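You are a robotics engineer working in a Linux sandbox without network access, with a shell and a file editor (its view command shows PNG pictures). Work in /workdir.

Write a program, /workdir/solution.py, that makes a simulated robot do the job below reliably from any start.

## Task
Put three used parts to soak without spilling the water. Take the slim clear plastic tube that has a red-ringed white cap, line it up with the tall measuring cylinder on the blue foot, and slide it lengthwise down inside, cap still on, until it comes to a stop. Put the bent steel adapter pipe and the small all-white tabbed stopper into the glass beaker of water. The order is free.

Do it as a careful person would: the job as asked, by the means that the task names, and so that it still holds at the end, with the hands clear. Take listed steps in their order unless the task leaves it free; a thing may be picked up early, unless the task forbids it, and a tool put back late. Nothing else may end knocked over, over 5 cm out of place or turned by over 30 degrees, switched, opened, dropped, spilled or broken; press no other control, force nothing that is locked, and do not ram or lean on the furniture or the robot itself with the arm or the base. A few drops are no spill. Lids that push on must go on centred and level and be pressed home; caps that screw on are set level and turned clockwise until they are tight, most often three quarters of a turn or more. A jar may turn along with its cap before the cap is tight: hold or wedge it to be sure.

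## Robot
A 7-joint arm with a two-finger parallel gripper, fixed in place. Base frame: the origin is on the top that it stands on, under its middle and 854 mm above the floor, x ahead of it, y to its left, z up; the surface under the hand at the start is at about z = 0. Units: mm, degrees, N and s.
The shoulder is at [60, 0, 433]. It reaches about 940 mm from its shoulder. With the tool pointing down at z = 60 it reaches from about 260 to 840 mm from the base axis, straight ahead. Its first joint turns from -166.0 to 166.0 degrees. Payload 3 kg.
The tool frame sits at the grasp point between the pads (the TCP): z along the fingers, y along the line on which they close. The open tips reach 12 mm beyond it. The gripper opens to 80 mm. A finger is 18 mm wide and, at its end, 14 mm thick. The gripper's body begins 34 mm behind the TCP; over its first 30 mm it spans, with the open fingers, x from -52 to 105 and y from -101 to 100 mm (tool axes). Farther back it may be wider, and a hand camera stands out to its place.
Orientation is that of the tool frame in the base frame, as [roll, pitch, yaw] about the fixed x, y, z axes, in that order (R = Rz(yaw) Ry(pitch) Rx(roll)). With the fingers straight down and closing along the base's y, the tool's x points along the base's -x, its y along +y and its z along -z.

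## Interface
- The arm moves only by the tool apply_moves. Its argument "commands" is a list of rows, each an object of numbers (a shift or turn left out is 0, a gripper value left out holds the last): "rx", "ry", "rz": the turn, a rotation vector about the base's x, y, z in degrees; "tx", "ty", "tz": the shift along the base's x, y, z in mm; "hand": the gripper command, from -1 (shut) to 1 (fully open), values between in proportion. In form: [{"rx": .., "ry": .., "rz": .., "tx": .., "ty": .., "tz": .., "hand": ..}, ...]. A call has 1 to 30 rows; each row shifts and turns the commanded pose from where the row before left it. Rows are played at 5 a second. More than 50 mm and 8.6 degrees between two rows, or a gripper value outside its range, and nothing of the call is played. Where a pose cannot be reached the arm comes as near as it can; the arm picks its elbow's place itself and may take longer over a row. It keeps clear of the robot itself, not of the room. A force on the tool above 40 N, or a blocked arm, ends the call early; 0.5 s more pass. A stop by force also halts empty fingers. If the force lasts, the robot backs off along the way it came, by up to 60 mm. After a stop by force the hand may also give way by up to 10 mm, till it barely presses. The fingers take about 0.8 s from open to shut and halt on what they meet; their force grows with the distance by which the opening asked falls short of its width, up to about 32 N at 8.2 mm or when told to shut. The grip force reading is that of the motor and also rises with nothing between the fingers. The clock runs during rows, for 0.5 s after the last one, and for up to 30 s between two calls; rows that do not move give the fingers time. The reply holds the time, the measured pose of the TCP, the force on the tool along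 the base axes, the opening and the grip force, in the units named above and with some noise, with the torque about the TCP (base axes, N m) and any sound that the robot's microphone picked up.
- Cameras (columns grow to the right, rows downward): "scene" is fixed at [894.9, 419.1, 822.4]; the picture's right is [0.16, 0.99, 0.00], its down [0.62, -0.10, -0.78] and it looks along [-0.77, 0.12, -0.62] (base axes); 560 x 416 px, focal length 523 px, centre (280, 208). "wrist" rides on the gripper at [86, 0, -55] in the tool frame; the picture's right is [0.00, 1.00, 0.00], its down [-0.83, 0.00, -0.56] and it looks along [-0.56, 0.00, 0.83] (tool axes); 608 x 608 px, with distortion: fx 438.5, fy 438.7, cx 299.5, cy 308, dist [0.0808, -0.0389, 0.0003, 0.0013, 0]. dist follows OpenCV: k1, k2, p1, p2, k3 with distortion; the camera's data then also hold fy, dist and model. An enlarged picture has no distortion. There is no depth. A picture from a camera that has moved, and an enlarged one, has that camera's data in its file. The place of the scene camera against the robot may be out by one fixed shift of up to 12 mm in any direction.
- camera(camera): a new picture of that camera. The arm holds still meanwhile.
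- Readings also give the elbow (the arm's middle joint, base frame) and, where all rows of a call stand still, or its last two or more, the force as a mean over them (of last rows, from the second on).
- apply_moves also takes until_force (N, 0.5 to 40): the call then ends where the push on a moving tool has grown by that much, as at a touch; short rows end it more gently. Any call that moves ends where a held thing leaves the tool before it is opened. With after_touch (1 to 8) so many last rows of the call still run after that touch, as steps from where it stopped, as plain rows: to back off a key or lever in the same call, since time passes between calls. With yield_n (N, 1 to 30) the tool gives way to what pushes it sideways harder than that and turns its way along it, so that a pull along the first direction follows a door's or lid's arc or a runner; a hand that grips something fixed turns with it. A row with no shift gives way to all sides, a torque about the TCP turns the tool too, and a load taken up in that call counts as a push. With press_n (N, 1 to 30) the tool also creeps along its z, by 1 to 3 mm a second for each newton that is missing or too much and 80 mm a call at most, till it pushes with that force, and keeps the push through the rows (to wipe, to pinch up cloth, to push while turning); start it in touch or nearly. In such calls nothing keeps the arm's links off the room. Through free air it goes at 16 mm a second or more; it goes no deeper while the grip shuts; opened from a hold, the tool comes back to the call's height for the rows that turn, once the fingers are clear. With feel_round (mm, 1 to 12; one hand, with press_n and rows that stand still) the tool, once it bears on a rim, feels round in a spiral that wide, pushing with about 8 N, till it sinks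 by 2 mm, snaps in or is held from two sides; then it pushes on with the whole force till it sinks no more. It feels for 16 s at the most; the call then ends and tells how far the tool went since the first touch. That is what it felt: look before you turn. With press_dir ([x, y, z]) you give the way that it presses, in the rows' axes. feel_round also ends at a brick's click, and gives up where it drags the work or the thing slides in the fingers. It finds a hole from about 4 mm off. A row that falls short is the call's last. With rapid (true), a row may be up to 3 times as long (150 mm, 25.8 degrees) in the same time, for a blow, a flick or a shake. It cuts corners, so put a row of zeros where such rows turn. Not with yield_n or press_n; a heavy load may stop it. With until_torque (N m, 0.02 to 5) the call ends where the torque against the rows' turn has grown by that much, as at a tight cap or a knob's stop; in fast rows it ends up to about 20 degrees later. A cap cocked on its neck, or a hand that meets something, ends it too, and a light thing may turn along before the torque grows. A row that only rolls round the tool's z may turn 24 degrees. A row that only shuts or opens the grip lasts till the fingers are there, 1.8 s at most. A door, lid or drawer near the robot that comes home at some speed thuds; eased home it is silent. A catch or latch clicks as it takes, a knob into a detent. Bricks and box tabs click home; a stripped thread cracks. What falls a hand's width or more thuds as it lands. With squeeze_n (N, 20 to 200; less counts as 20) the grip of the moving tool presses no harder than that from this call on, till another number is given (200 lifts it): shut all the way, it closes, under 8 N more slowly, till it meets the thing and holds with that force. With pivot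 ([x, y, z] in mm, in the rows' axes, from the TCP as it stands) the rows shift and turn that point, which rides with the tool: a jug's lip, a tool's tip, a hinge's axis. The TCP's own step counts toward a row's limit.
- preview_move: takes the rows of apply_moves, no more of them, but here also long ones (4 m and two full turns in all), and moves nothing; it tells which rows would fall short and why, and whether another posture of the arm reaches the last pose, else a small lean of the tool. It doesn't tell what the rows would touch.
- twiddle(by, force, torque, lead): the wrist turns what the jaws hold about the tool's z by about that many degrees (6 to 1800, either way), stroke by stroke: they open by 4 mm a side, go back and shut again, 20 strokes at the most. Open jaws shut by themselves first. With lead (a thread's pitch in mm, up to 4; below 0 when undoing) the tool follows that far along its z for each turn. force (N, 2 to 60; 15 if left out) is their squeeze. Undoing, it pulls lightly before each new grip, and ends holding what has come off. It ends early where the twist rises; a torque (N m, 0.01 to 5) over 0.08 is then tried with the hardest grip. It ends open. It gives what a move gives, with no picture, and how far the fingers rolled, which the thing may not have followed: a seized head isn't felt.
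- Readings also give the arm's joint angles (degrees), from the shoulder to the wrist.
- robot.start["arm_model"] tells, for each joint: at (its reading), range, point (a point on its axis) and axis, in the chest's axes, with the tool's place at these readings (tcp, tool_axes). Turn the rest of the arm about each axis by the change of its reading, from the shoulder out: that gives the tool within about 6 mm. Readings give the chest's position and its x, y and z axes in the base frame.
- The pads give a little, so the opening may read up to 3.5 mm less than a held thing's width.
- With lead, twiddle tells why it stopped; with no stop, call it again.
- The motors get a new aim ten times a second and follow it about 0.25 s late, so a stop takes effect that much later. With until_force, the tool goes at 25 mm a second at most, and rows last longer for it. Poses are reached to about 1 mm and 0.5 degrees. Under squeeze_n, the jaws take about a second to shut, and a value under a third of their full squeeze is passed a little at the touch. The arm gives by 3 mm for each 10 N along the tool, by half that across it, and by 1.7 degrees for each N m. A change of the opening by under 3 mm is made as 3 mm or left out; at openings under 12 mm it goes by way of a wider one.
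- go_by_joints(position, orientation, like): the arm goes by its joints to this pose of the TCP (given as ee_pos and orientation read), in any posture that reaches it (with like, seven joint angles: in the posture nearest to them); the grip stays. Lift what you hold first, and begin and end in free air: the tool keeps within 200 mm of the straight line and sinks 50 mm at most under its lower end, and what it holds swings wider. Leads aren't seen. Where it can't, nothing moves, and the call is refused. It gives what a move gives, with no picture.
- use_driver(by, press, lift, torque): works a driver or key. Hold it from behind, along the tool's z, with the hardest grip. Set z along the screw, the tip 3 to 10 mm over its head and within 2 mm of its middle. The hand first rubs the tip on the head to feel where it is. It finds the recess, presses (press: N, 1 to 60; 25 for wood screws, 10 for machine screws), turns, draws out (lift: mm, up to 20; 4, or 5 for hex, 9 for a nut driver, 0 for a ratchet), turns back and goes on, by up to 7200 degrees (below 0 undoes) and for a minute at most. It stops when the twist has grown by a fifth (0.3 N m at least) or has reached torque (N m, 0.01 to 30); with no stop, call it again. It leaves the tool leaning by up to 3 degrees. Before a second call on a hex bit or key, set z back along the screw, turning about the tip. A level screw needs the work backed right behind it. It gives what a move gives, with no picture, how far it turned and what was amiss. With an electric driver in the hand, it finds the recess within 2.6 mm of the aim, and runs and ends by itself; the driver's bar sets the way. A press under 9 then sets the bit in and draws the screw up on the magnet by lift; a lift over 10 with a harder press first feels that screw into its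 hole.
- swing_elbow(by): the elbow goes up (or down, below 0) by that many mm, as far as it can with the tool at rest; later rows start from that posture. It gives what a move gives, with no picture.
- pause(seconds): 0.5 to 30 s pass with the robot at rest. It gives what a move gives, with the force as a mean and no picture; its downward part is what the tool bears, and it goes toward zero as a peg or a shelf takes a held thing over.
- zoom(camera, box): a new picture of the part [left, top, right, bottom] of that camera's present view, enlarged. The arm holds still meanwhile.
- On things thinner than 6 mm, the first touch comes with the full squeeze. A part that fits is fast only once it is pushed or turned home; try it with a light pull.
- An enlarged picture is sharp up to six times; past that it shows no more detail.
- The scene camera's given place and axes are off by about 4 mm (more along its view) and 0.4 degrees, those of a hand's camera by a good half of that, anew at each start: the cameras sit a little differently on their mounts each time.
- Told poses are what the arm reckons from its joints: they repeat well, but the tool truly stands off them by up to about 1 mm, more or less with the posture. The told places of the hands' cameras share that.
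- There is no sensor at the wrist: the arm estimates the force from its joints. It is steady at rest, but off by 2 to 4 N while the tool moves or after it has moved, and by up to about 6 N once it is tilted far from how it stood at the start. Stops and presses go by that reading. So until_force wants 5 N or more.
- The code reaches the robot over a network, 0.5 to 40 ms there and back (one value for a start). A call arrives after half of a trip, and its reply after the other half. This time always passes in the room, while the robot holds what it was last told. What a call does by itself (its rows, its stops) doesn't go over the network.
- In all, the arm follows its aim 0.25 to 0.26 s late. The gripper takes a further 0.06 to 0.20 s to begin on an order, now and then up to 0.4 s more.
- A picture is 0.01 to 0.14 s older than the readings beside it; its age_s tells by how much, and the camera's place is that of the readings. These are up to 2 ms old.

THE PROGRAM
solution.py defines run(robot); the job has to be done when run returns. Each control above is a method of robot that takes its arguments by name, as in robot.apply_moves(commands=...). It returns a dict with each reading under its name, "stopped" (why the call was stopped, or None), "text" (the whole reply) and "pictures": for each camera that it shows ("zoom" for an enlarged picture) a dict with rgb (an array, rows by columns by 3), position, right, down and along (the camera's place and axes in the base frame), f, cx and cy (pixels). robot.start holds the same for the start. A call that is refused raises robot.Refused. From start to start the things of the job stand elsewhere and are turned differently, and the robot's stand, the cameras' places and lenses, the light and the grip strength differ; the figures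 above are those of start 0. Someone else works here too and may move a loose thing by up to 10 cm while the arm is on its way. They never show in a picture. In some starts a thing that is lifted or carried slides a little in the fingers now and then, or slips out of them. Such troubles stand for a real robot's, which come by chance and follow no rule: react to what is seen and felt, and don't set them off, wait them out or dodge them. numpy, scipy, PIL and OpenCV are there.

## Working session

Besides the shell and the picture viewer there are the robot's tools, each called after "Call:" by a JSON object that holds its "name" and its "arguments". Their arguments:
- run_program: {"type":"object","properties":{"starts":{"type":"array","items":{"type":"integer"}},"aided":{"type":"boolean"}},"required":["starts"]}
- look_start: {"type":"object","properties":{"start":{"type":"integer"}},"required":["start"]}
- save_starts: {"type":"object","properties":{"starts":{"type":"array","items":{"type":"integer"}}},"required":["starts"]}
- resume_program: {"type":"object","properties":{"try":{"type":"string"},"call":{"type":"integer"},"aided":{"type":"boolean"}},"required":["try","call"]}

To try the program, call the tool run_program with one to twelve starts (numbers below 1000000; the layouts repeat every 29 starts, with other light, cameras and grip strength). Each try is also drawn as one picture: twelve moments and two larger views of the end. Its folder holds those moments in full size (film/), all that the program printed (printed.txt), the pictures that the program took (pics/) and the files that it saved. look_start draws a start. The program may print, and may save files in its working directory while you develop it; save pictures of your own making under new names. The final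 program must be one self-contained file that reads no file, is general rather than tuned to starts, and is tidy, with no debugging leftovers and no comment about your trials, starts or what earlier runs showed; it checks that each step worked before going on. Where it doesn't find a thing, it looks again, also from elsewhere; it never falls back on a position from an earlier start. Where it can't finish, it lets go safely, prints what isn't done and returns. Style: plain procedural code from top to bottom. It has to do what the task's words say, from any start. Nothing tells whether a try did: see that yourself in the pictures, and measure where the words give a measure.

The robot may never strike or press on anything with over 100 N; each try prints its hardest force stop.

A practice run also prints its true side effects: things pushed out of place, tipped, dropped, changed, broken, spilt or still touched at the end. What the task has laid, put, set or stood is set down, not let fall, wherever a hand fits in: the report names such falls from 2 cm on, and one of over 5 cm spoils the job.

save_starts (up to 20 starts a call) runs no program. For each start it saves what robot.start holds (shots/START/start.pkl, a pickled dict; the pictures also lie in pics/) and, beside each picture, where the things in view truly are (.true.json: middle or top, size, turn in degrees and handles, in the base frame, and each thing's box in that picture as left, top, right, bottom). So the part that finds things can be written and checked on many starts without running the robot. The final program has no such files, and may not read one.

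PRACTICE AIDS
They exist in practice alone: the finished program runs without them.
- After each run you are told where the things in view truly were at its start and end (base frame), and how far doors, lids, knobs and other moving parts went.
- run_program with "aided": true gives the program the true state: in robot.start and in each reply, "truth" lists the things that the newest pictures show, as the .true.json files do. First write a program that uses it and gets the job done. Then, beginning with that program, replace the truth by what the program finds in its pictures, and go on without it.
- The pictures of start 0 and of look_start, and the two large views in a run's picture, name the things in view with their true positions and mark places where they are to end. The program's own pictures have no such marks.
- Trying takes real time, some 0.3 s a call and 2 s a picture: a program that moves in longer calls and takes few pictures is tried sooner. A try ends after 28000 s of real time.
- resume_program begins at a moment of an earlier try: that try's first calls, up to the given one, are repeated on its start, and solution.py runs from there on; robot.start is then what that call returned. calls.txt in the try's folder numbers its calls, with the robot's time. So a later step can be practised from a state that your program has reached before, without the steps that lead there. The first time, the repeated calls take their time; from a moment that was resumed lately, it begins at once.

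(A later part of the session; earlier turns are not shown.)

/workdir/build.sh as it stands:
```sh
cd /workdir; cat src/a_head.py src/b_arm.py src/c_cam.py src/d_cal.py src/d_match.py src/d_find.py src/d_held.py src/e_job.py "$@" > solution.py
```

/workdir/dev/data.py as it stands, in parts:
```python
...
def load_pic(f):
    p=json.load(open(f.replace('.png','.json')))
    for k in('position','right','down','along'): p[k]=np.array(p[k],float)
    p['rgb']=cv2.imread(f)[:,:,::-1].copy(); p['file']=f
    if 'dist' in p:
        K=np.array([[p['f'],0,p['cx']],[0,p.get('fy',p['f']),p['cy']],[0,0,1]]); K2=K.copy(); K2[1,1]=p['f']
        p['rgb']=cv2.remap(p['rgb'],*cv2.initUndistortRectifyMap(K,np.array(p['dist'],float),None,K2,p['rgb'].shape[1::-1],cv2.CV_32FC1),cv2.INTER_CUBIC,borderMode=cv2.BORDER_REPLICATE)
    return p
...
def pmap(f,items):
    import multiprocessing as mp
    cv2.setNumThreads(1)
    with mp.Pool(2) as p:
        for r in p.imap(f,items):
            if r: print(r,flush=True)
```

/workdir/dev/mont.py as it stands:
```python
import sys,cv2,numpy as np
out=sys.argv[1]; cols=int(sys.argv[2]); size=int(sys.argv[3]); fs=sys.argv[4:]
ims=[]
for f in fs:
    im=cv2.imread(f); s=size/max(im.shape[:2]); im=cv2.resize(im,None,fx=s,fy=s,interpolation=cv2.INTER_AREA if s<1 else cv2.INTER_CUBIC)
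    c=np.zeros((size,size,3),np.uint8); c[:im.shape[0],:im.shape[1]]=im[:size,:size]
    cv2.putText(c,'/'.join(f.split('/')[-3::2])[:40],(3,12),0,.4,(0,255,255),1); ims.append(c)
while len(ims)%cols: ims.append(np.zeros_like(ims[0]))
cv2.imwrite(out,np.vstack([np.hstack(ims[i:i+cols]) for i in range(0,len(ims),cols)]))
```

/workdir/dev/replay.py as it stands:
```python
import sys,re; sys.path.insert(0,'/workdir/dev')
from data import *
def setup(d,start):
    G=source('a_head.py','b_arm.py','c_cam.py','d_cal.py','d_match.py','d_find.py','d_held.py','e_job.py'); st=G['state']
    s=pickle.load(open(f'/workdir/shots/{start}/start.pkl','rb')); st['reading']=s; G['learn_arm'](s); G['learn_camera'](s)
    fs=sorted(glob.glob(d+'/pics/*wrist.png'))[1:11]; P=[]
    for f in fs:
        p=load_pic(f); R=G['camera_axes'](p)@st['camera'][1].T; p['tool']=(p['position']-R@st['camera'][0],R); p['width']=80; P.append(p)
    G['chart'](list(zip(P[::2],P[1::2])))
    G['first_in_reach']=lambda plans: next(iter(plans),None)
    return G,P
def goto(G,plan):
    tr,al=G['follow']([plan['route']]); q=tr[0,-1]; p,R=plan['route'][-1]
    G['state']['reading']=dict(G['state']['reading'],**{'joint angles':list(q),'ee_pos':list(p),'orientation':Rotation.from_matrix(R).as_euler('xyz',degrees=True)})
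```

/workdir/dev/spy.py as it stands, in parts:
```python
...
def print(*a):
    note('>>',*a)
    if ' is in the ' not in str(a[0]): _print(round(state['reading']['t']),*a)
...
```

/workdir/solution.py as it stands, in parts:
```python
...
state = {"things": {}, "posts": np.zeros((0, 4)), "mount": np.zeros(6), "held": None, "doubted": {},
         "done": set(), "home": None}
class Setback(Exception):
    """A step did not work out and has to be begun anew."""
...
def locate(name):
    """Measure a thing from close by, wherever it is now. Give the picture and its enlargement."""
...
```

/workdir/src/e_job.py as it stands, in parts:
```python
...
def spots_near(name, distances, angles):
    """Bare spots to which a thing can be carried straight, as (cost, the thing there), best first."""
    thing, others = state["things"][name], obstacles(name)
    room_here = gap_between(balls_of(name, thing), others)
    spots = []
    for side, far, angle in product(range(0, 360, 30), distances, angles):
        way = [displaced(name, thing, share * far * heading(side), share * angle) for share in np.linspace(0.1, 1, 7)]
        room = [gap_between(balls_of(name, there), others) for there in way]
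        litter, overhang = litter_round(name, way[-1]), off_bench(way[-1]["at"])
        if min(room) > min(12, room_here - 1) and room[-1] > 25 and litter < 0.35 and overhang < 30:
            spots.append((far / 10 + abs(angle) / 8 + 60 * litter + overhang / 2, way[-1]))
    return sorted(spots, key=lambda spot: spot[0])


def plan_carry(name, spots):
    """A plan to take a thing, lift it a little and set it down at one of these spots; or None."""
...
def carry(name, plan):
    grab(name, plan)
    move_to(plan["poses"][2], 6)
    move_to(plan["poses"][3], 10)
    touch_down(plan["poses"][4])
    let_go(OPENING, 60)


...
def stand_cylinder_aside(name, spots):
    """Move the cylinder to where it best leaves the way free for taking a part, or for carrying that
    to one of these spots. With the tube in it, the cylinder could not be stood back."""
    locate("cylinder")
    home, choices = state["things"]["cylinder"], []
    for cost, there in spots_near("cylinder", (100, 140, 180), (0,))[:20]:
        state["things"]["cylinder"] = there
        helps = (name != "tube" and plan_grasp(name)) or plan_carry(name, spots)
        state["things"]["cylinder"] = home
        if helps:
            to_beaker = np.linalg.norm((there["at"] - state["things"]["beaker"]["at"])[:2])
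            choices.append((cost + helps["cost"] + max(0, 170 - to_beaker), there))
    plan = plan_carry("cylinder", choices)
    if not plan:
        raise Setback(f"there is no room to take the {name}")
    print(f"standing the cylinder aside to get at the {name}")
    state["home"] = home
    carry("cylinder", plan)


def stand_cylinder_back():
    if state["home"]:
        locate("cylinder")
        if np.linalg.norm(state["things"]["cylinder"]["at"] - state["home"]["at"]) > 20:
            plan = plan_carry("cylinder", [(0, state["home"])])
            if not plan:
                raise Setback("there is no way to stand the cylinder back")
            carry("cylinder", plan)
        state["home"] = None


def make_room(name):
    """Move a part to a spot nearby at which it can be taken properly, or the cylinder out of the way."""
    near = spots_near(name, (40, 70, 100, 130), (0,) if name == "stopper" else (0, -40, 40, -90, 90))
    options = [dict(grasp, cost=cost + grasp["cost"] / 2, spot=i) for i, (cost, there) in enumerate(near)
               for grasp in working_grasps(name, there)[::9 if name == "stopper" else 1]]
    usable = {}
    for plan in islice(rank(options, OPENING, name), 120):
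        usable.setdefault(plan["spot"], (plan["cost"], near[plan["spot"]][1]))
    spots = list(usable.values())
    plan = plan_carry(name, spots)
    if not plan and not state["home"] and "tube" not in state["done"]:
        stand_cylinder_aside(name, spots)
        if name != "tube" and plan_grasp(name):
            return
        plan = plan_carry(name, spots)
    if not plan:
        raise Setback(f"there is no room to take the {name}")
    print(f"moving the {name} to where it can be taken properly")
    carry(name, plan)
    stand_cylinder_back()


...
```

```bash
cd /workdir && cat > /tmp/r5.py <<'EOF'
import sys; sys.path.insert(0,'/workdir/dev')
from replay import *
def one(a):
    d,n=a; out=[d]
    G,P=setup(d,n); st=G['state']
    # arm over the cylinder
    pt=st['things']['cylinder']['at']; o=G['bearing'](pt)
    opts=[{"cost": lean/2,"poses":[G['viewpoint'](pt,450,lean,o,o+spin)]} for lean in (0,12) for spin in range(-135,136,45)]
    goto(G,next(G['rank'](opts,80,None,(400,))))
    name='stopper'; home=st['things']['cylinder']; others=G['obstacles']('cylinder')
    out.append(str({k:v['at'].round()[:2].tolist() for k,v in st['things'].items()}))
    room_here=G['gap_between'](G['balls_of']('cylinder',home),others)
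    for far in (70,100,130,160,190,220):
        row=[]
        for side in range(0,360,15):
            way=[G['displaced']('cylinder',home,s*far*G['heading'](side),0) for s in np.linspace(.1,1,7)]
            room=[G['gap_between'](G['balls_of']('cylinder',t),others) for t in way]
            lit,ov=G['litter_round']('cylinder',way[-1]),G['off_bench'](way[-1]['at'])
            if not(min(room)>min(12,room_here-1) and room[-1]>25 and lit<.35 and ov<30): continue
            st['things']['cylinder']=way[-1]; h=G['plan_grasp'](name); st['things']['cylinder']=home
            n42=st['litter'].query_ball_point(way[-1]['at'][:2],42,return_length=True)
            row.append(f"{side}:{'%.0f'%h['cost'] if h else '-'}/l{lit:.2f}/n{n42}/o{ov:.0f}")
        out.append(f"{far} "+' '.join(row))
    return '\n'.join(out)
pmap(one,[('/workdir/runs/062_start238',238),('/workdir/runs/050_start218',15)])
EOF
time python3 /tmp/r5.py
```

```text
/workdir/runs/062_start238
{'cylinder': [254.0, 596.0], 'beaker': [112.0, 512.0], 'stopper': [346.0, 792.0], 'adapter': [82.0, 370.0], 'tube': [322.0, 542.0]}
70 15:-/l0.05/n28/o0 30:-/l0.09/n45/o0 45:-/l0.09/n88/o0 60:-/l0.09/n88/o0 75:-/l0.09/n68/o0 90:-/l0.07/n32/o0 105:-/l0.04/n3/o0 120:-/l0.01/n2/o0 135:-/l0.02/n9/o0 150:-/l0.05/n9/o0 165:-/l0.05/n48/o0 180:-/l0.10/n48/o0 195:-/l0.12/n82/o0 210:-/l0.12/n102/o0 225:-/l0.11/n57/o0 240:-/l0.07/n0/o0 255:-/l0.00/n0/o0 270:-/l0.03/n0/o0
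100 15:-/l0.02/n0/o0 30:-/l0.06/n15/o0 45:-/l0.09/n41/o0 60:-/l0.09/n54/o0 75:-/l0.08/n43/o0 90:-/l0.03/n17/o0 105:-/l0.03/n22/o1 120:-/l0.03/n2/o10 135:-/l0.01/n0/o13 150:64/l0.01/n3/o9 165:60/l0.04/n11/o0 180:58/l0.10/n68/o0 255:-/l0.05/n0/o0 270:-/l0.17/n64/o0
130 0:70/l0.19/n144/o0 15:72/l0.04/n5/o0 30:-/l0.03/n11/o0 45:-/l0.03/n27/o0 60:-/l0.04/n20/o0 75:-/l0.04/n0/o0 90:-/l0.04/n16/o7 105:-/l0.05/n33/o27 165:45/l0.00/n0/o29 255:-/l0.17/n37/o0 270:-/l0.19/n200/o0
160 0:30/l0.19/n208/o0 15:43/l0.15/n8/o0 30:-/l0.04/n35/o0 45:-/l0.03/n14/o0 90:-/l0.05/n2/o29 255:-/l0.19/n181/o0 270:-/l0.19/n219/o0
190 0:30/l0.19/n210/o0 15:30/l0.18/n129/o0 30:-/l0.04/n30/o0 45:-/l0.03/n14/o0 255:-/l0.20/n222/o0 270:-/l0.19/n158/o0
220 0:30/l0.19/n160/o0 15:30/l0.20/n184/o0 30:61/l0.03/n16/o0 45:91/l0.01/n0/o0 240:-/l0.17/n37/o0 255:-/l0.20/n223/o0
/workdir/runs/050_start218
{'cylinder': [282.0, 760.0], 'beaker': [116.0, 660.0], 'stopper': [236.0, 728.0], 'adapter': [44.0, 332.0], 'tube': [284.0, 508.0]}
70 0:41/l0.03/n13/o0 15:41/l0.04/n21/o0 30:41/l0.05/n36/o14 45:41/l0.06/n43/o26 300:41/l0.00/n0/o0 315:41/l0.00/n0/o0 330:41/l0.00/n0/o0 345:41/l0.02/n0/o0
100 0:39/l0.00/n0/o0 15:16/l0.02/n0/o11 300:41/l0.00/n0/o0 315:41/l0.00/n0/o0 330:41/l0.00/n0/o0 345:36/l0.00/n0/o0
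130 0:16/l0.00/n0/o0 15:12/l0.00/n0/o23 300:41/l0.00/n0/o0 315:40/l0.00/n0/o0 330:32/l0.00/n0/o0 345:13/l0.00/n0/o0
160 0:3/l0.00/n0/o0 300:37/l0.00/n0/o0 315:23/l0.00/n0/o0 330:16/l0.00/n0/o0 345:3/l0.00/n0/o0
190 0:3/l0.00/n0/o0 300:14/l0.15/n69/o0 315:5/l0.16/n99/o0 330:3/l0.12/n0/o0 345:3/l0.00/n0/o0
220 0:3/l0.00/n0/o5 300:3/l0.17/n185/o0 315:3/l0.27/n193/o0 330:3/l0.24/n123/o0 345:3/l0.00/n0/o0
real	0m47.075s
user	1m21.644s
sys	0m1.573s
```

```bash
cd /workdir && python3 - <<'EOF'
s=open('src/e_job.py').read()
s=s.replace('''    for side, far, angle in product(range(0, 360, 30), distances, angles):
''','''    for side, far, angle in product(range(0, 360, 15 if name == "cylinder" else 30), distances, angles):
''')
s=s.replace('''    for cost, there in spots_near("cylinder", (100, 140, 180), (0,))[:20]:
        state["things"]["cylinder"] = there
''','''    spots_aside = [(cost, there) for cost, there in spots_near("cylinder", (100, 130, 160, 190, 220), (0,))
                   if len(state["litter"].query_ball_point(there["at"][:2], 42)) < 50]      # on an edge it would lean
    for cost, there in spots_aside[:36]:
        state["things"]["cylinder"] = there
''')
a=s.index("def stand_cylinder_back"); b=s.index("def make_room")
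s=s[:a]+'''def stand_cylinder_back():
    """If the cylinder has been stood aside, carry it home until it is seen there."""
    for _ in range(3 if state["home"] else 0):
        locate("cylinder")
        if np.linalg.norm(state["things"]["cylinder"]["at"] - state["home"]["at"]) < 15:
            break
        plan = plan_carry("cylinder", [(0, state["home"])])
        if not plan:
            raise Setback("there is no way to stand the cylinder back")
        carry("cylinder", plan)
    state["home"] = None


'''+s[b:]
open('src/e_job.py','w').write(s)
EOF
bash build.sh; python3 -m py_compile solution.py; awk 'length>120' solution.py
```

```text
(no output)
```

Call:
{"name": "run_program", "arguments": {"starts": [231,238,247]}}

```text
start 231: the program ran to its end; ended at 265 s after 211 calls; force stops 0; side effects: none; picture: runs/064_start231/film.png
truly, at the start (base frame, mm): plastic reservoir tube middle [366.0, 497.0, 9.0], turned -135.0 degrees; measuring cylinder middle [251.0, 788.0, 121.0], turned -81.0 degrees; white tabbed stopper middle [8.0, 518.0, 6.0], turned 88.0 degrees; lab beaker middle [143.0, 557.0, 44.0], turned -31.0 degrees; bent steel adapter middle [68.0, 359.0, 5.0], turned -135.0 degrees; front carton flap middle [591.0, 455.0, 314.0], turned to 104.0 degrees (shut 0.0, open 180.0); back carton flap middle [639.0, 408.0, 314.0], turned to 104.0 degrees (shut 0.0, open 180.0)
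truly, at the end (base frame, mm): plastic reservoir tube middle [252.0, 789.0, 196.0], turned -105.0 degrees; measuring cylinder middle [251.0, 789.0, 121.0], turned -81.0 degrees; lab beaker middle [143.0, 556.0, 44.0], turned -31.0 degrees; bent steel adapter middle [144.0, 555.0, 42.0], turned 170.0 degrees; red-ringed cap middle [252.0, 789.0, 255.0], turned -105.0 degrees
truly, parts that move: front carton flap turns from 0 (shut) to 180 (open) degrees: 104 at the start, 104 to 104 on the way, 104 at the end; back carton flap turns from 0 (shut) to 180 (open) degrees: 104 at the start, 104 to 104 on the way, 104 at the end; valve knob turns from 0 (shut) to 180 (open) degrees: -0 at the start, -0 to -0 on the way, -0 at the end
the stopper is in the beaker
the adapter is in the beaker
the tube is in the cylinder

start 238: the program ran to its end; ended at 378 s after 275 calls; force stops 0; side effects: none; picture: runs/064_start238/film.png
truly, at the start (base frame, mm): plastic reservoir tube middle [366.0, 497.0, 9.0], turned -135.0 degrees; measuring cylinder middle [252.0, 596.0, 121.0], turned 42.0 degrees; white tabbed stopper middle [345.0, 791.0, 6.0], turned 64.0 degrees; lab beaker middle [113.0, 511.0, 44.0], turned 164.0 degrees; bent steel adapter middle [68.0, 359.0, 5.0], turned -135.0 degrees; front carton flap middle [592.0, 455.0, 314.0], turned to 104.0 degrees (shut 0.0, open 180.0)
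truly, at the end (base frame, mm): plastic reservoir tube middle [261.0, 598.0, 196.0], turned -120.0 degrees; measuring cylinder middle [260.0, 598.0, 121.0], turned 32.0 degrees; white tabbed stopper middle [118.0, 498.0, 33.0], turned 120.0 degrees; lab beaker middle [111.0, 513.0, 44.0], turned 161.0 degrees; bent steel adapter middle [109.0, 515.0, 45.0], turned -166.0 degrees; red-ringed cap middle [261.0, 598.0, 255.0], turned -120.0 degrees; front carton flap middle [592.0, 455.0, 314.0], turned to 104.0 degrees (shut 0.0, open 180.0)
truly, parts that move: front carton flap turns from 0 (shut) to 180 (open) degrees: 104 at the start, 104 to 104 on the way, 104 at the end; back carton flap turns from 0 (shut) to 180 (open) degrees: 104 at the start, 104 to 104 on the way, 104 at the end; valve knob turns from 0 (shut) to 180 (open) degrees: -0 at the start, -0 to -0 on the way, -0 at the end
standing the cylinder aside to get at the stopper
the stopper is in the beaker
the adapter has slid by 12 mm in the fingers
the adapter is in the beaker
the tube is in the cylinder

start 247: the program ran to its end; ended at 346 s after 283 calls; force stops 0; side effects: none; picture: runs/064_start247/film.png
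truly, at the start (base frame, mm): plastic reservoir tube middle [331.0, 461.0, 9.0], turned -135.0 degrees; measuring cylinder middle [283.0, 759.0, 121.0], turned 131.0 degrees; white tabbed stopper middle [236.0, 726.0, 6.0], turned -30.0 degrees; lab beaker middle [118.0, 661.0, 44.0], turned -171.0 degrees; bent steel adapter middle [33.0, 324.0, 5.0], turned -135.0 degrees
truly, at the end (base frame, mm): plastic reservoir tube middle [283.0, 756.0, 196.0], turned -105.0 degrees; measuring cylinder middle [282.0, 757.0, 121.0], turned 132.0 degrees; white tabbed stopper middle [103.0, 646.0, 33.0], turned 137.0 degrees; lab beaker middle [118.0, 661.0, 44.0], turned -171.0 degrees; bent steel adapter middle [121.0, 663.0, 42.0], turned -56.0 degrees; red-ringed cap middle [283.0, 756.0, 255.0], turned -105.0 degrees
truly, parts that move: front carton flap turns from 0 (shut) to 180 (open) degrees: 104 at the start, 104 to 104 on the way, 104 at the end; back carton flap turns from 0 (shut) to 180 (open) degrees: 104 at the start, 104 to 104 on the way, 104 at the end; valve knob turns from 0 (shut) to 180 (open) degrees: -0 at the start, -0 to -0 on the way, -0 at the end
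standing the cylinder aside to get at the stopper
the stopper is in the beaker
the adapter is in the beaker
the tube is in the cylinder
```

```bash
cd /workdir && cp solution.py old/solution_0710.py; cat > /tmp/r3.py <<'EOF'
import sys; sys.path.insert(0,'/workdir/dev')
from replay import *
d=sys.argv[1]; name=sys.argv[2]
G,P=setup(d,238); st=G['state']; th=st['things'][name]
print({k:(v['at'].round(),round(v['score'],2)) for k,v in st['things'].items()})
for f in sorted(glob.glob(d+'/pics/*.png'))[11:]:
    if 'scene' in f: continue
    p=load_pic(f); R=G['camera_axes'](p)@st['camera'][1].T; p['tool']=(p['position']-R@st['camera'][0],R); p['width']=20
    if 'zoom' in f: p['tool']=last
    last=p['tool']
    c=G['candidates'](name,[p],th['at'],20,0.5)[0]
    print(os.path.basename(f),p['tool'][0].round(),p['tool'][1][:,2],c['at'].round(1) if c['score']>.1 else '',round(c['score'],2))
EOF
python3 /tmp/r3.py /workdir/runs/064_start238 beaker
```

```text
{'cylinder': (array([254., 596., 245.]), 0.65), 'beaker': (array([112., 512.,  90.]), 0.65), 'stopper': (array([346., 792.,   8.]), 1.03), 'adapter': (array([ 82., 370.,   3.]), 0.47), 'tube': (array([322., 542.,   9.]), 0.49)}
046_wrist.png [512. 100. 564.] [-0.06 -0.5  -0.87]  0.0
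055_wrist.png [310. 776. 357.] [ 0.51  0.24 -0.83]  0.0
056_zoom.png [310. 776. 357.] [ 0.51  0.24 -0.83]  0.0
062_wrist.png [219. 579. 357.] [ 0.5   0.25 -0.83] [111.5 514.   90. ] 0.22
063_zoom.png [219. 579. 357.] [ 0.5   0.25 -0.83]  0.0
079_wrist.png [253. 597. 291.] [ 0.  0. -1.] [110.  512.5  90. ] 0.52
100_wrist.png [308. 776. 357.] [ 0.51  0.24 -0.82]  0.0
101_zoom.png [308. 776. 357.] [ 0.51  0.24 -0.82]  0.0
110_wrist.png [339. 778.  83.] [ 0.3   0.44 -0.85]  0.0
118_wrist.png [339. 779.  83.] [ 0.3   0.44 -0.84]  0.0
126_wrist.png [100. 466. 193.] [ 0.61  0.14 -0.78] [112. 512.  90.] 1.46
127_zoom.png [100. 466. 193.] [ 0.61  0.14 -0.78] [112. 512.  90.] 1.51
136_wrist.png [113. 513. 127.] [ 0.  0. -1.] [113.  512.5  90. ] 0.41
140_wrist.png [114. 513.  88.] [-0. -0. -1.]  0.02
150_wrist.png [368. 628. 357.] [ 0.54  0.16 -0.83]  0.0
151_zoom.png [368. 628. 357.] [ 0.54  0.16 -0.83]  0.0
160_wrist.png [406. 640. 291.] [-0. -0. -1.] [112.5 514.5  90. ] 0.29
177_wrist.png [216. 611. 357.] [ 0.54 -0.17 -0.83] [113. 512.  90.] 0.2
178_zoom.png [216. 611. 357.] [ 0.54 -0.17 -0.83]  0.0
184_wrist.png [ 74. 518. 358.] [ 0.56 -0.05 -0.83] [111.5 513.   90. ] 1.44
185_zoom.png [ 74. 518. 358.] [ 0.56 -0.05 -0.83] [111.5 512.5  90. ] 1.53
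193_wrist.png [ 49. 397. 357.] [ 0.38 -0.42 -0.83] [112.  511.5  90. ] 0.34
194_zoom.png [ 49. 397. 357.] [ 0.38 -0.42 -0.83]  0.0
203_wrist.png [ 81. 343.  80.] [ 0. -0. -1.]  0.0
211_wrist.png [ 82. 343.  80.] [-0.  0. -1.]  0.0
219_wrist.png [111. 565. 193.] [ 0.56 -0.27 -0.78] [112. 513.  90.] 1.45
220_zoom.png [111. 565. 193.] [ 0.56 -0.27 -0.78] [112. 513.  90.] 1.51
227_wrist.png [113. 514. 180.] [ 0.68 -0.69 -0.26]  0.02
233_wrist.png [111. 518. 178.] [ 0.64 -0.64 -0.42] [112.5 512.5  90. ] 0.13
236_wrist.png [111. 517. 112.] [ 0.65 -0.64 -0.41]  0.01
247_wrist.png [ 74. 519. 357.] [ 0.56 -0.05 -0.83] [109.5 514.5  90. ] 1.45
248_zoom.png [ 74. 519. 357.] [ 0.56 -0.05 -0.83] [109.  514.5  90. ] 1.52
256_wrist.png [327. 527. 357.] [ 0.48 -0.29 -0.83]  0.0
257_zoom.png [327. 527. 357.] [ 0.48 -0.29 -0.83]  0.0
265_wrist.png [323. 544.  78.] [-0.  0. -1.]  0.0
272_wrist.png [322. 545.  10.] [-0. -0. -1.]  0.0
275_wrist.png [322. 544.  79.] [-0.  0. -1.]  0.0
282_wrist.png [305. 577. 361.] [-0.01  0.63 -0.78]  0.0
283_zoom.png [305. 577. 361.] [-0.01  0.63 -0.78]  0.0
292_wrist.png [262. 598. 381.] [-0.7   0.71  0.  ]  0.0
308_wrist.png [226. 582. 357.] [ 0.5   0.25 -0.83] [109.5 515.5  90. ] 0.19
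309_zoom.png [226. 582. 357.] [ 0.5   0.25 -0.83]  0.0
```

```bash
cd /workdir && d=runs/064_start238/pics; python3 dev/mont.py /tmp/b.png 3 430 $d/211_wrist.png $d/219_wrist.png $d/227_wrist.png $d/233_wrist.png $d/236_wrist.png $d/248_zoom.png; cat src/d_held.py
```

```text
# ---------------------------------------------------------------- the part in hand

def fine_detail(picture):
    """A picture with a further layer that holds its edges and its print."""
    layers = cues(picture["rgb"].astype(np.float32), 0.5)
    ink = layers["line"] - cv2.GaussianBlur(layers["line"], (0, 0), 4)
    detail = np.dstack([layers["bold"].real, layers["bold"].imag, 2 * ink]) * (open_view(picture) > 0)[..., None]
    return dict(picture, detail=detail.astype(np.float32))


def barrel_detail(picture, held, margins=(0, 0)):
    """The detail on that side of the held tube's barrel which the camera sees, in cells of 0.25 mm."""
    u, v = np.meshgrid(np.arange(24 - margins[0], 86 + margins[0], 0.25),
                       np.arange(-7 - margins[1], 7 + margins[1], 0.25))
    p, R = picture["tool"]
    points = p + (held["at"] + np.dstack([u, v, np.full(u.shape, BARREL - 1)]) @ held["axes"].T) @ R.T
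    return cv2.remap(picture["detail"], project(picture, points).astype(np.float32), None, cv2.INTER_LINEAR)


def track_tube(held, picture):
    """Where the tube lies in the fingers, told by the looks that it had at the grasp, and how well that fits."""
    picture, margins = fine_detail(picture), np.array([16.0, 2.5])

    def trial(tilt, drop):
        R = turn((0, 1, 0), tilt)
        there = {"at": R @ (held["at"] + drop * held["axes"][:, 2]), "axes": R @ held["axes"]}
        likeness = cv2.matchTemplate(barrel_detail(picture, there, margins), held["looks"], cv2.TM_CCORR_NORMED)
        _, best, _, place = cv2.minMaxLoc(likeness)
        there["at"] += there["axes"][:, :2] @ (0.25 * np.array(place) - margins)
        return best - np.hypot(tilt / 2, drop) / 500, tilt, drop, there

    best = trial(0, 0)
    if best[0] < 0.7:
        for changes in (product(range(-96, 31, 3), range(-16, 17, 2)), product(range(-3, 4), repeat=2),
                        product(np.linspace(-0.8, 0.8, 5), repeat=2)):
            best = max([trial(best[1] + tilt, best[2] + drop) for tilt, drop in changes], key=lambda tried: tried[0])
    return best[3], best[0]


def adapter_strokes(side):
    """The starts and the ends of short strokes along the edges that show on one side of the adapter."""
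    length = np.arange(1 - LEG, LEG - 5, 1.5)[:, None]
    swept = np.clip(length / ARC + np.pi / 8, 0, np.pi / 4)
    way = np.hstack([-np.cos(swept), np.sin(swept), 0 * swept])
    normal = np.hstack([np.sin(swept), np.cos(swept), 0 * swept])
    middle = (ARC * np.tan(np.pi / 8), ARC, 0) - ARC * normal + (length - ARC * (swept - np.pi / 8)) * way
    half = np.radians(np.arange(0, 181, 10))[:, None]
    lines = [middle + PIPE * normal, middle - PIPE * normal]
    for centre, radius, across in (((LEG, 0, 0), PIPE, normal[0]), (LEG * BEND, FLANGE, normal[-1]),
                                   ((LEG - 3.5) * BEND, FLANGE, normal[-1])):
        lines.append(centre + radius * (np.cos(half) * across + side * np.sin(half) * UP))
    return np.vstack([line[:-1] for line in lines]), np.vstack([line[1:] for line in lines])


def track_adapter(held, picture):
    """Where the adapter lies in the fingers, told by its outline, and how well that fits."""
    edges = cues(picture["rgb"].astype(np.float32), 0.5)["faint"] * (open_view(picture) > 0)
    edges = np.dstack([edges.real, edges.imag]).astype(np.float32)
    strokes = adapter_strokes(-np.sign(held["axes"][2, 2]))
    p, R = picture["tool"]

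    def places(moves):                              # a move is a shift along its own axes and a turn about the TCP
        turns = Rotation.from_rotvec(moves[:, 3:], degrees=True)
        return turns.apply(held["at"] + moves[:, :3] @ held["axes"].T), turns.as_matrix() @ held["axes"]

    def fits(moves, blur):
        at, axes = places(moves)
        starts, ends = (project(picture, p + (at[:, None] + ends @ axes.transpose(0, 2, 1)) @ R.T) for ends in strokes)
        seen = cv2.remap(cv2.GaussianBlur(edges, (0, 0), blur), np.float32(starts + ends) / 2, None, cv2.INTER_LINEAR)
        agreement = -(seen @ (1, 1j) * np.exp(-2j * np.angle((ends - starts) @ (1, 1j)))).real
        return agreement.mean(1) - np.linalg.norm(moves / (300, 60, 200, 300, 500, 100), axis=1)

    moves = np.array(list(product(range(-16, 17, 2), [0], range(-12, 13, 2), [0], range(-45, 46, 3), [0.0])))
    moves = moves[np.argsort(-fits(moves, 2.5))[:40]]
    chance = np.random.default_rng(0)
    for size in np.linspace(1, 0.3, 8):
        tries = moves[:, None] + size * chance.normal(size=(40, 60, 6)) * (1.2, 0.6, 1.2, 2, 2, 0.7)
        tries[:, 0] = moves
        scores = fits(tries.reshape(-1, 6), 1.0).reshape(40, 60)
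        moves = tries[range(40), scores.argmax(1)]
    at, axes = places(moves[[scores.max(1).argmax()]])
    return {"at": at[0], "axes": axes[0]}, scores.max()


def measure_held(picture):
    """Bring the place of a long part in the fingers up to date; tell how far it has slid since last time."""
    held = state["held"]
    name = held["name"]
    if name not in SLIDES:
        return 0
    there, fit = (track_tube if name == "tube" else track_adapter)(held["grasped"], picture)
    if fit < FITS[name]:
        if name == "tube":                          # its print is lost from sight once it hangs along the fingers
            held["axes"] = frame((1, 0, 0), UP)
        raise Setback(f"the {name} has shifted too far in the fingers")
    slide = apart(name, there, held)
    if slide < SLIDES[name]:
        return 0
    print(f"the {name} has slid by {slide:.0f} mm in the fingers")
    held.update(there)
    return slide
```

View /tmp/b.png

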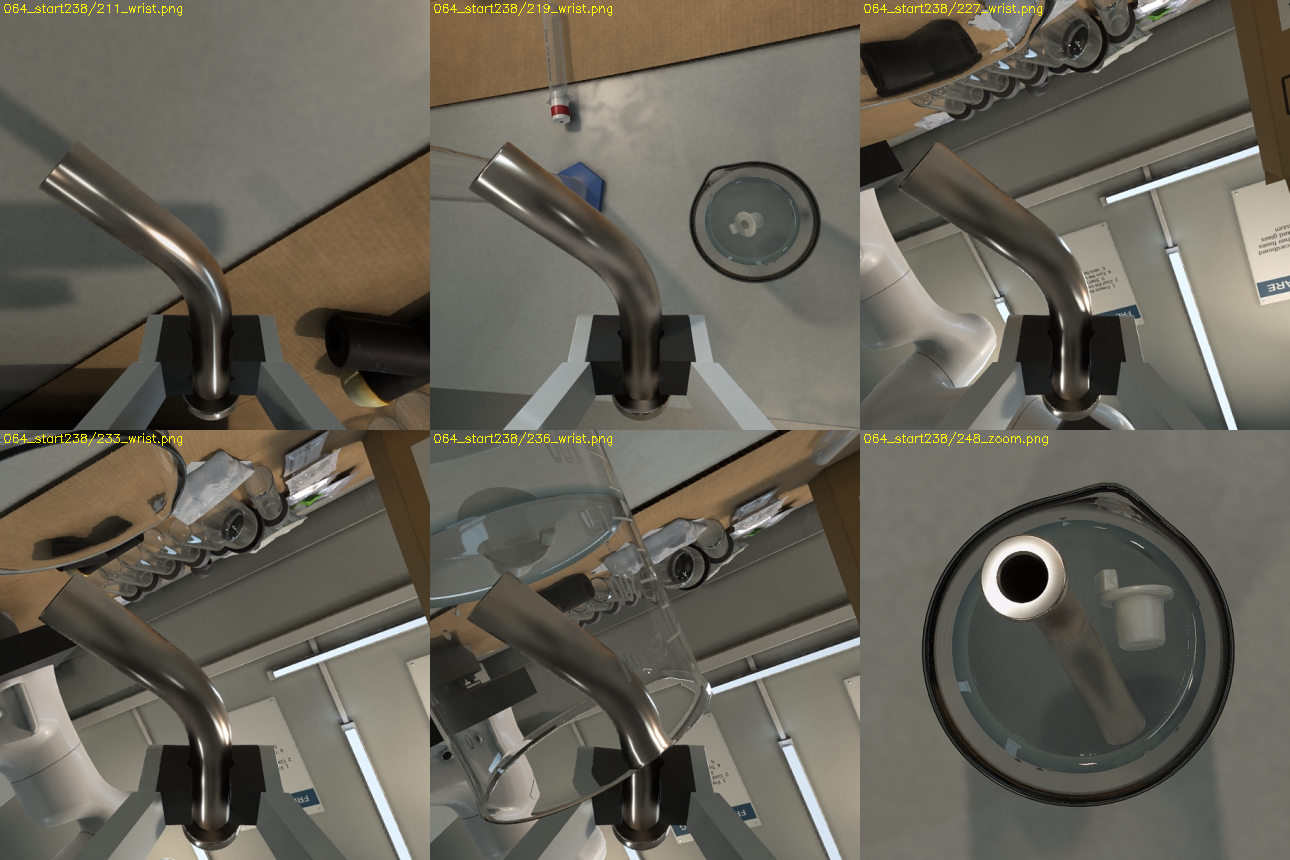

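Call:
{"name": "run_program", "arguments": {"starts": [241,242,243,244,245,246,248,249,250,251,252,253]}}

```text
start 241: the program ran to its end; ended at 273 s after 205 calls; force stops 0; side effects: none; picture: runs/065_start241/film.png
truly, at the start (base frame, mm): plastic reservoir tube middle [366.0, 497.0, 9.0], turned -135.0 degrees; measuring cylinder middle [257.0, 656.0, 121.0], turned -10.0 degrees; white tabbed stopper middle [18.0, 589.0, 6.0], turned -179.0 degrees; lab beaker middle [78.0, 646.0, 44.0], turned -2.0 degrees; bent steel adapter middle [68.0, 359.0, 5.0], turned -135.0 degrees
truly, at the end (base frame, mm): plastic reservoir tube middle [257.0, 655.0, 196.0], turned -120.0 degrees; measuring cylinder middle [257.0, 656.0, 121.0], turned -10.0 degrees; white tabbed stopper middle [61.0, 642.0, 33.0], turned 91.0 degrees; lab beaker middle [78.0, 646.0, 44.0], turned -2.0 degrees; bent steel adapter middle [83.0, 647.0, 42.0], turned -35.0 degrees; red-ringed cap middle [257.0, 655.0, 255.0], turned -120.0 degrees
truly, parts that move: front carton flap turns from 0 (shut) to 180 (open) degrees: 104 at the start, 104 to 104 on the way, 104 at the end; back carton flap turns from 0 (shut) to 180 (open) degrees: 104 at the start, 104 to 104 on the way, 104 at the end; valve knob turns from 0 (shut) to 180 (open) degrees: -0 at the start, -0 to -0 on the way, -0 at the end
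the stopper is in the beaker
the adapter is in the beaker
the tube is in the cylinder

start 242: the program ran to its end; ended at 377 s after 260 calls; force stops 0; side effects: none; picture: runs/065_start242/film.png
truly, at the start (base frame, mm): plastic reservoir tube middle [402.0, 461.0, 9.0], turned -135.0 degrees; measuring cylinder middle [218.0, 443.0, 121.0], turned 73.0 degrees; white tabbed stopper middle [400.0, 738.0, 6.0], turned -57.0 degrees; lab beaker middle [-3.0, 475.0, 44.0], turned -57.0 degrees; bent steel adapter middle [104.0, 324.0, 5.0], turned -135.0 degrees; front carton flap middle [627.0, 420.0, 314.0], turned to 104.0 degrees (shut 0.0, open 180.0); back carton flap middle [674.0, 372.0, 314.0], turned to 104.0 degrees (shut 0.0, open 180.0); tall carton middle [651.0, 396.0, 150.0], turned -135.0 degrees; wide glass flask middle [425.0, 228.0, 31.0], turned -126.0 degrees
truly, at the end (base frame, mm): plastic reservoir tube middle [215.0, 443.0, 196.0], turned -46.0 degrees; measuring cylinder middle [218.0, 443.0, 121.0], turned 73.0 degrees; white tabbed stopper middle [-23.0, 474.0, 33.0], turned -171.0 degrees; lab beaker middle [-3.0, 475.0, 44.0], turned -57.0 degrees; bent steel adapter middle [-1.0, 474.0, 42.0], turned 40.0 degrees; red-ringed cap middle [215.0, 443.0, 255.0], turned -46.0 degrees; front carton flap middle [627.0, 420.0, 314.0], turned to 104.0 degrees (shut 0.0, open 180.0)
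truly, parts that move: front carton flap turns from 0 (shut) to 180 (open) degrees: 104 at the start, 104 to 104 on the way, 104 at the end; back carton flap turns from 0 (shut) to 180 (open) degrees: 104 at the start, 104 to 104 on the way, 104 at the end; valve knob turns from 0 (shut) to 180 (open) degrees: -0 at the start, -0 to -0 on the way, -0 at the end
the stopper is in the beaker
the adapter has slid by 14 mm in the fingers
the adapter is in the beaker
moving the tube to where it can be taken properly
found the cylinder at another place
the tube did not go home; drawing it out again
the tube did not go home; drawing it out again
the tube did not go home; drawing it out again
the tube did not go home; drawing it out again
the tube did not go home; drawing it out again
the tube is in the cylinder

start 243: the program ran to its end; ended at 312 s after 234 calls; force stops 0; side effects: none; picture: runs/065_start243/film.png
truly, at the start (base frame, mm): plastic reservoir tube middle [610.0, 42.0, 9.0], turned 180.0 degrees; measuring cylinder middle [711.0, 150.0, 121.0], turned -138.0 degrees; white tabbed stopper middle [647.0, 263.0, 6.0], turned 97.0 degrees; lab beaker middle [237.0, 268.0, 44.0], turned 156.0 degrees; bent steel adapter middle [302.0, 155.0, 5.0], turned 180.0 degrees
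truly, at the end (base frame, mm): plastic reservoir tube middle [712.0, 147.0, 196.0], turned 165.0 degrees; measuring cylinder middle [711.0, 150.0, 121.0], turned -138.0 degrees; lab beaker middle [236.0, 268.0, 44.0], turned 156.0 degrees; bent steel adapter middle [236.0, 269.0, 42.0], turned 27.0 degrees; red-ringed cap middle [712.0, 147.0, 255.0], turned 165.0 degrees; front carton flap middle [740.0, -147.0, 314.0], turned to 104.0 degrees (shut 0.0, open 180.0); tall carton middle [740.0, -180.0, 150.0], turned 180.0 degrees
truly, parts that move: front carton flap turns from 0 (shut) to 180 (open) degrees: 104 at the start, 104 to 104 on the way, 104 at the end; back carton flap turns from 0 (shut) to 180 (open) degrees: 104 at the start, 104 to 104 on the way, 104 at the end; valve knob turns from 0 (shut) to 180 (open) degrees: -0 at the start, -0 to -0 on the way, -0 at the end
the stopper is in the beaker
the adapter is in the beaker
moving the tube to where it can be taken properly
the tube is in the cylinder

start 244: the program ran to its end; ended at 305 s after 230 calls; force stops 0; side effects: none; picture: runs/065_start244/film.png
truly, at the start (base frame, mm): plastic reservoir tube middle [402.0, 461.0, 9.0], turned -135.0 degrees; measuring cylinder middle [304.0, 583.0, 121.0], turned -45.0 degrees; white tabbed stopper middle [244.0, 388.0, 6.0], turned 54.0 degrees; lab beaker middle [138.0, 448.0, 44.0], turned -34.0 degrees; bent steel adapter middle [104.0, 324.0, 5.0], turned -135.0 degrees; front carton flap middle [627.0, 420.0, 314.0], turned to 104.0 degrees (shut 0.0, open 180.0)
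truly, at the end (base frame, mm): plastic reservoir tube middle [303.0, 582.0, 196.0], turned -90.0 degrees; measuring cylinder middle [304.0, 583.0, 121.0], turned -45.0 degrees; white tabbed stopper middle [129.0, 463.0, 33.0], turned -64.0 degrees; lab beaker middle [138.0, 448.0, 44.0], turned -34.0 degrees; bent steel adapter middle [140.0, 448.0, 41.0], turned 7.0 degrees; red-ringed cap middle [303.0, 582.0, 255.0], turned -90.0 degrees
truly, parts that move: front carton flap turns from 0 (shut) to 180 (open) degrees: 104 at the start, 104 to 104 on the way, 104 at the end; back carton flap turns from 0 (shut) to 180 (open) degrees: 104 at the start, 104 to 104 on the way, 104 at the end; valve knob turns from 0 (shut) to 180 (open) degrees: -0 at the start, -0 to -0 on the way, -0 at the end
the stopper is in the beaker
moving the adapter to where it can be taken properly
the adapter is in the beaker
the tube is in the cylinder

start 245: the program ran to its end; ended at 300 s after 227 calls; force stops 0; side effects: none; picture: runs/065_start245/film.png
truly, at the start (base frame, mm): plastic reservoir tube middle [610.0, 142.0, 9.0], turned 180.0 degrees; measuring cylinder middle [734.0, 224.0, 121.0], turned 162.0 degrees; white tabbed stopper middle [433.0, 325.0, 6.0], turned 91.0 degrees; lab beaker middle [307.0, 454.0, 44.0], turned -91.0 degrees; bent steel adapter middle [302.0, 255.0, 5.0], turned 180.0 degrees
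truly, at the end (base frame, mm): plastic reservoir tube middle [734.0, 222.0, 196.0], turned -165.0 degrees; measuring cylinder middle [734.0, 224.0, 121.0], turned 162.0 degrees; white tabbed stopper middle [300.0, 433.0, 33.0], turned -129.0 degrees; lab beaker middle [307.0, 454.0, 44.0], turned -91.0 degrees; bent steel adapter middle [308.0, 453.0, 42.0], turned 3.0 degrees; red-ringed cap middle [734.0, 222.0, 255.0], turned -165.0 degrees; back carton flap middle [740.0, -114.0, 314.0], turned to 104.0 degrees (shut 0.0, open 180.0); tall carton middle [740.0, -80.0, 150.0], turned 180.0 degrees
truly, parts that move: front carton flap turns from 0 (shut) to 180 (open) degrees: 104 at the start, 104 to 104 on the way, 104 at the end; back carton flap turns from 0 (shut) to 180 (open) degrees: 104 at the start, 104 to 104 on the way, 104 at the end; valve knob turns from 0 (shut) to 180 (open) degrees: -0 at the start, -0 to -0 on the way, -0 at the end
the stopper is in the beaker
the adapter is in the beaker
moving the tube to where it can be taken properly
the tube has slid by 46 mm in the fingers
the tube has slid by 7 mm in the fingers
the tube is in the cylinder

start 246: the program ran to its end; ended at 251 s after 199 calls; force stops 0; side effects: none; picture: runs/065_start246/film.png
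truly, at the start (base frame, mm): plastic reservoir tube middle [610.0, 92.0, 9.0], turned 180.0 degrees; measuring cylinder middle [571.0, 413.0, 121.0], turned 154.0 degrees; white tabbed stopper middle [444.0, 401.0, 6.0], turned -80.0 degrees; lab beaker middle [335.0, 402.0, 44.0], turned -146.0 degrees; bent steel adapter middle [302.0, 205.0, 5.0], turned 180.0 degrees
truly, at the end (base frame, mm): plastic reservoir tube middle [572.0, 414.0, 196.0], turned -150.0 degrees; measuring cylinder middle [571.0, 413.0, 121.0], turned 154.0 degrees; white tabbed stopper middle [338.0, 382.0, 33.0], turned 82.0 degrees; lab beaker middle [335.0, 402.0, 44.0], turned -146.0 degrees; bent steel adapter middle [333.0, 403.0, 42.0], turned 38.0 degrees; red-ringed cap middle [572.0, 414.0, 255.0], turned -150.0 degrees
truly, parts that move: front carton flap turns from 0 (shut) to 180 (open) degrees: 104 at the start, 104 to 104 on the way, 104 at the end; back carton flap turns from 0 (shut) to 180 (open) degrees: 104 at the start, 104 to 104 on the way, 104 at the end; valve knob turns from 0 (shut) to 180 (open) degrees: -0 at the start, -0 to -0 on the way, -0 at the end
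the stopper is in the beaker
the adapter is in the beaker
the tube is in the cylinder

start 248: the program ran to its end; ended at 273 s after 203 calls; force stops 0; side effects: none; picture: runs/065_start248/film.png
truly, at the start (base frame, mm): plastic reservoir tube middle [402.0, 461.0, 9.0], turned -135.0 degrees; measuring cylinder middle [136.0, 630.0, 121.0], turned -13.0 degrees; white tabbed stopper middle [57.0, 528.0, 6.0], turned -154.0 degrees; lab beaker middle [279.0, 602.0, 44.0], turned -75.0 degrees; bent steel adapter middle [104.0, 324.0, 5.0], turned -135.0 degrees; front carton flap middle [627.0, 420.0, 314.0], turned to 104.0 degrees (shut 0.0, open 180.0); back carton flap middle [674.0, 373.0, 314.0], turned to 104.0 degrees (shut 0.0, open 180.0)
truly, at the end (base frame, mm): plastic reservoir tube middle [137.0, 629.0, 196.0], turned -105.0 degrees; measuring cylinder middle [136.0, 630.0, 121.0], turned -13.0 degrees; white tabbed stopper middle [261.0, 602.0, 33.0], turned 48.0 degrees; lab beaker middle [279.0, 602.0, 44.0], turned -75.0 degrees; bent steel adapter middle [285.0, 605.0, 42.0], turned -33.0 degrees; red-ringed cap middle [137.0, 629.0, 255.0], turned -105.0 degrees
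truly, parts that move: front carton flap turns from 0 (shut) to 180 (open) degrees: 104 at the start, 104 to 104 on the way, 104 at the end; back carton flap turns from 0 (shut) to 180 (open) degrees: 104 at the start, 104 to 104 on the way, 104 at the end; valve knob turns from 0 (shut) to 180 (open) degrees: -0 at the start, -0 to -0 on the way, -0 at the end
the stopper is in the beaker
the adapter is in the beaker
the tube is in the cylinder

start 249: the program ran to its end; ended at 359 s after 257 calls; force stops 0; side effects: none; picture: runs/065_start249/film.png
truly, at the start (base frame, mm): plastic reservoir tube middle [610.0, 142.0, 9.0], turned 180.0 degrees; measuring cylinder middle [715.0, 203.0, 121.0], turned -91.0 degrees; white tabbed stopper middle [793.0, 443.0, 6.0], turned -140.0 degrees; lab beaker middle [283.0, 373.0, 44.0], turned 19.0 degrees; bent steel adapter middle [302.0, 255.0, 5.0], turned 180.0 degrees; front carton flap middle [740.0, -47.0, 314.0], turned to 104.0 degrees (shut 0.0, open 180.0)
truly, at the end (base frame, mm): plastic reservoir tube middle [714.0, 204.0, 196.0], turned 165.0 degrees; measuring cylinder middle [714.0, 202.0, 121.0], turned -92.0 degrees; lab beaker middle [284.0, 373.0, 44.0], turned 19.0 degrees; red-ringed cap middle [714.0, 204.0, 255.0], turned 165.0 degrees; front carton flap middle [740.0, -47.0, 314.0], turned to 104.0 degrees (shut 0.0, open 180.0); back carton flap middle [740.0, -114.0, 314.0], turned to 104.0 degrees (shut 0.0, open 180.0); tall carton middle [740.0, -80.0, 150.0], turned 180.0 degrees
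truly, parts that move: front carton flap turns from 0 (shut) to 180 (open) degrees: 104 at the start, 104 to 104 on the way, 104 at the end; back carton flap turns from 0 (shut) to 180 (open) degrees: 104 at the start, 104 to 104 on the way, 104 at the end; valve knob turns from 0 (shut) to 180 (open) degrees: -0 at the start, -0 to -0 on the way, -0 at the end
moving the stopper to where it can be taken properly
the stopper is in the beaker
the adapter is in the beaker
moving the tube to where it can be taken properly
the tube is in the cylinder

start 250: the program ran to its end; ended at 256 s after 203 calls; force stops 0; side effects: none; picture: runs/065_start250/film.png
truly, at the start (base frame, mm): plastic reservoir tube middle [610.0, 92.0, 9.0], turned 180.0 degrees; measuring cylinder middle [628.0, 233.0, 121.0], turned 2.0 degrees; white tabbed stopper middle [411.0, 296.0, 6.0], turned -156.0 degrees; lab beaker middle [284.0, 376.0, 44.0], turned -54.0 degrees; bent steel adapter middle [302.0, 205.0, 5.0], turned 180.0 degrees
truly, at the end (base frame, mm): plastic reservoir tube middle [628.0, 233.0, 196.0], turned -165.0 degrees; measuring cylinder middle [628.0, 233.0, 121.0], turned 2.0 degrees; lab beaker middle [284.0, 376.0, 44.0], turned -54.0 degrees; bent steel adapter middle [286.0, 377.0, 41.0], turned -37.0 degrees; red-ringed cap middle [628.0, 233.0, 255.0], turned -165.0 degrees; front carton flap middle [740.0, -97.0, 314.0], turned to 104.0 degrees (shut 0.0, open 180.0)
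truly, parts that move: front carton flap turns from 0 (shut) to 180 (open) degrees: 104 at the start, 104 to 104 on the way, 104 at the end; back carton flap turns from 0 (shut) to 180 (open) degrees: 104 at the start, 104 to 104 on the way, 104 at the end; valve knob turns from 0 (shut) to 180 (open) degrees: -0 at the start, -0 to -0 on the way, -0 at the end
the stopper is in the beaker
the adapter is in the beaker
the tube is in the cylinder

start 251: the program ran to its end; ended at 279 s after 218 calls; force stops 0; side effects: none; picture: runs/065_start251/film.png
truly, at the start (base frame, mm): plastic reservoir tube middle [402.0, 461.0, 9.0], turned -135.0 degrees; measuring cylinder middle [332.0, 648.0, 121.0], turned 158.0 degrees; white tabbed stopper middle [147.0, 374.0, 6.0], turned -26.0 degrees; lab beaker middle [6.0, 481.0, 44.0], turned -137.0 degrees; bent steel adapter middle [104.0, 324.0, 5.0], turned -135.0 degrees
truly, at the end (base frame, mm): plastic reservoir tube middle [334.0, 648.0, 196.0], turned -135.0 degrees; measuring cylinder middle [332.0, 648.0, 121.0], turned 158.0 degrees; white tabbed stopper middle [4.0, 463.0, 33.0], turned -37.0 degrees; lab beaker middle [6.0, 481.0, 44.0], turned -137.0 degrees; bent steel adapter middle [6.0, 481.0, 42.0], turned 7.0 degrees; red-ringed cap middle [334.0, 648.0, 255.0], turned -135.0 degrees
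truly, parts that move: front carton flap turns from 0 (shut) to 180 (open) degrees: 104 at the start, 104 to 104 on the way, 104 at the end; back carton flap turns from 0 (shut) to 180 (open) degrees: 104 at the start, 104 to 104 on the way, 104 at the end; valve knob turns from 0 (shut) to 180 (open) degrees: -0 at the start, -0 to -0 on the way, -0 at the end
the stopper is not seen where it was; looking again
the stopper is in the beaker
the adapter is in the beaker
the tube is in the cylinder

start 252: the program ran to its end; ended at 299 s after 231 calls; force stops 0; side effects: none; picture: runs/065_start252/film.png
truly, at the start (base frame, mm): plastic reservoir tube middle [366.0, 497.0, 9.0], turned -135.0 degrees; measuring cylinder middle [247.0, 758.0, 121.0], turned 155.0 degrees; white tabbed stopper middle [88.0, 589.0, 6.0], turned -3.0 degrees; lab beaker middle [206.0, 483.0, 44.0], turned 37.0 degrees; bent steel adapter middle [68.0, 359.0, 5.0], turned -135.0 degrees; front carton flap middle [591.0, 455.0, 314.0], turned to 104.0 degrees (shut 0.0, open 180.0); back carton flap middle [639.0, 408.0, 314.0], turned to 104.0 degrees (shut 0.0, open 180.0)
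truly, at the end (base frame, mm): plastic reservoir tube middle [250.0, 758.0, 196.0], turned -87.0 degrees; measuring cylinder middle [247.0, 758.0, 121.0], turned 155.0 degrees; lab beaker middle [206.0, 482.0, 44.0], turned 37.0 degrees; bent steel adapter middle [205.0, 485.0, 42.0], turned 62.0 degrees; red-ringed cap middle [250.0, 758.0, 255.0], turned -87.0 degrees
truly, parts that move: front carton flap turns from 0 (shut) to 180 (open) degrees: 104 at the start, 104 to 104 on the way, 104 at the end; back carton flap turns from 0 (shut) to 180 (open) degrees: 104 at the start, 104 to 104 on the way, 104 at the end; valve knob turns from 0 (shut) to 180 (open) degrees: -0 at the start, -0 to -0 on the way, -0 at the end
the stopper is in the beaker
the adapter is in the beaker
moving the tube to where it can be taken properly
the tube is in the cylinder

start 253: the program ran to its end; ended at 265 s after 200 calls; force stops 0; side effects: none; picture: runs/065_start253/film.png
truly, at the start (base frame, mm): plastic reservoir tube middle [331.0, 461.0, 9.0], turned -135.0 degrees; measuring cylinder middle [320.0, 717.0, 121.0], turned -135.0 degrees; white tabbed stopper middle [113.0, 557.0, 6.0], turned -68.0 degrees; lab beaker middle [16.0, 519.0, 44.0], turned -28.0 degrees; bent steel adapter middle [33.0, 324.0, 5.0], turned -135.0 degrees
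truly, at the end (base frame, mm): plastic reservoir tube middle [321.0, 716.0, 196.0], turned -120.0 degrees; measuring cylinder middle [320.0, 717.0, 121.0], turned -135.0 degrees; lab beaker middle [16.0, 519.0, 44.0], turned -29.0 degrees; red-ringed cap middle [321.0, 716.0, 255.0], turned -120.0 degrees; front carton flap middle [556.0, 420.0, 314.0], turned to 104.0 degrees (shut 0.0, open 180.0)
truly, parts that move: front carton flap turns from 0 (shut) to 180 (open) degrees: 104 at the start, 104 to 104 on the way, 104 at the end; back carton flap turns from 0 (shut) to 180 (open) degrees: 104 at the start, 104 to 104 on the way, 104 at the end; valve knob turns from 0 (shut) to 180 (open) degrees: -0 at the start, -0 to -0 on the way, -0 at the end
the stopper is in the beaker
the adapter is in the beaker
the tube is in the cylinder
```

```bash
cd /workdir && d=runs/065_start242/pics; ls $d | grep png | tail -16 | tr '\n' ' '; python3 dev/mont.py /tmp/b.png 4 340 $(ls $d/*.png | grep -v scene | tail -16 | head -12)
```

```text
220_wrist.png 223_wrist.png 229_wrist.png 230_zoom.png 233_wrist.png 234_zoom.png 240_wrist.png 241_zoom.png 250_wrist.png 255_wrist.png 261_wrist.png 267_wrist.png 272_wrist.png 278_wrist.png 294_wrist.png 295_zoom.png 
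```

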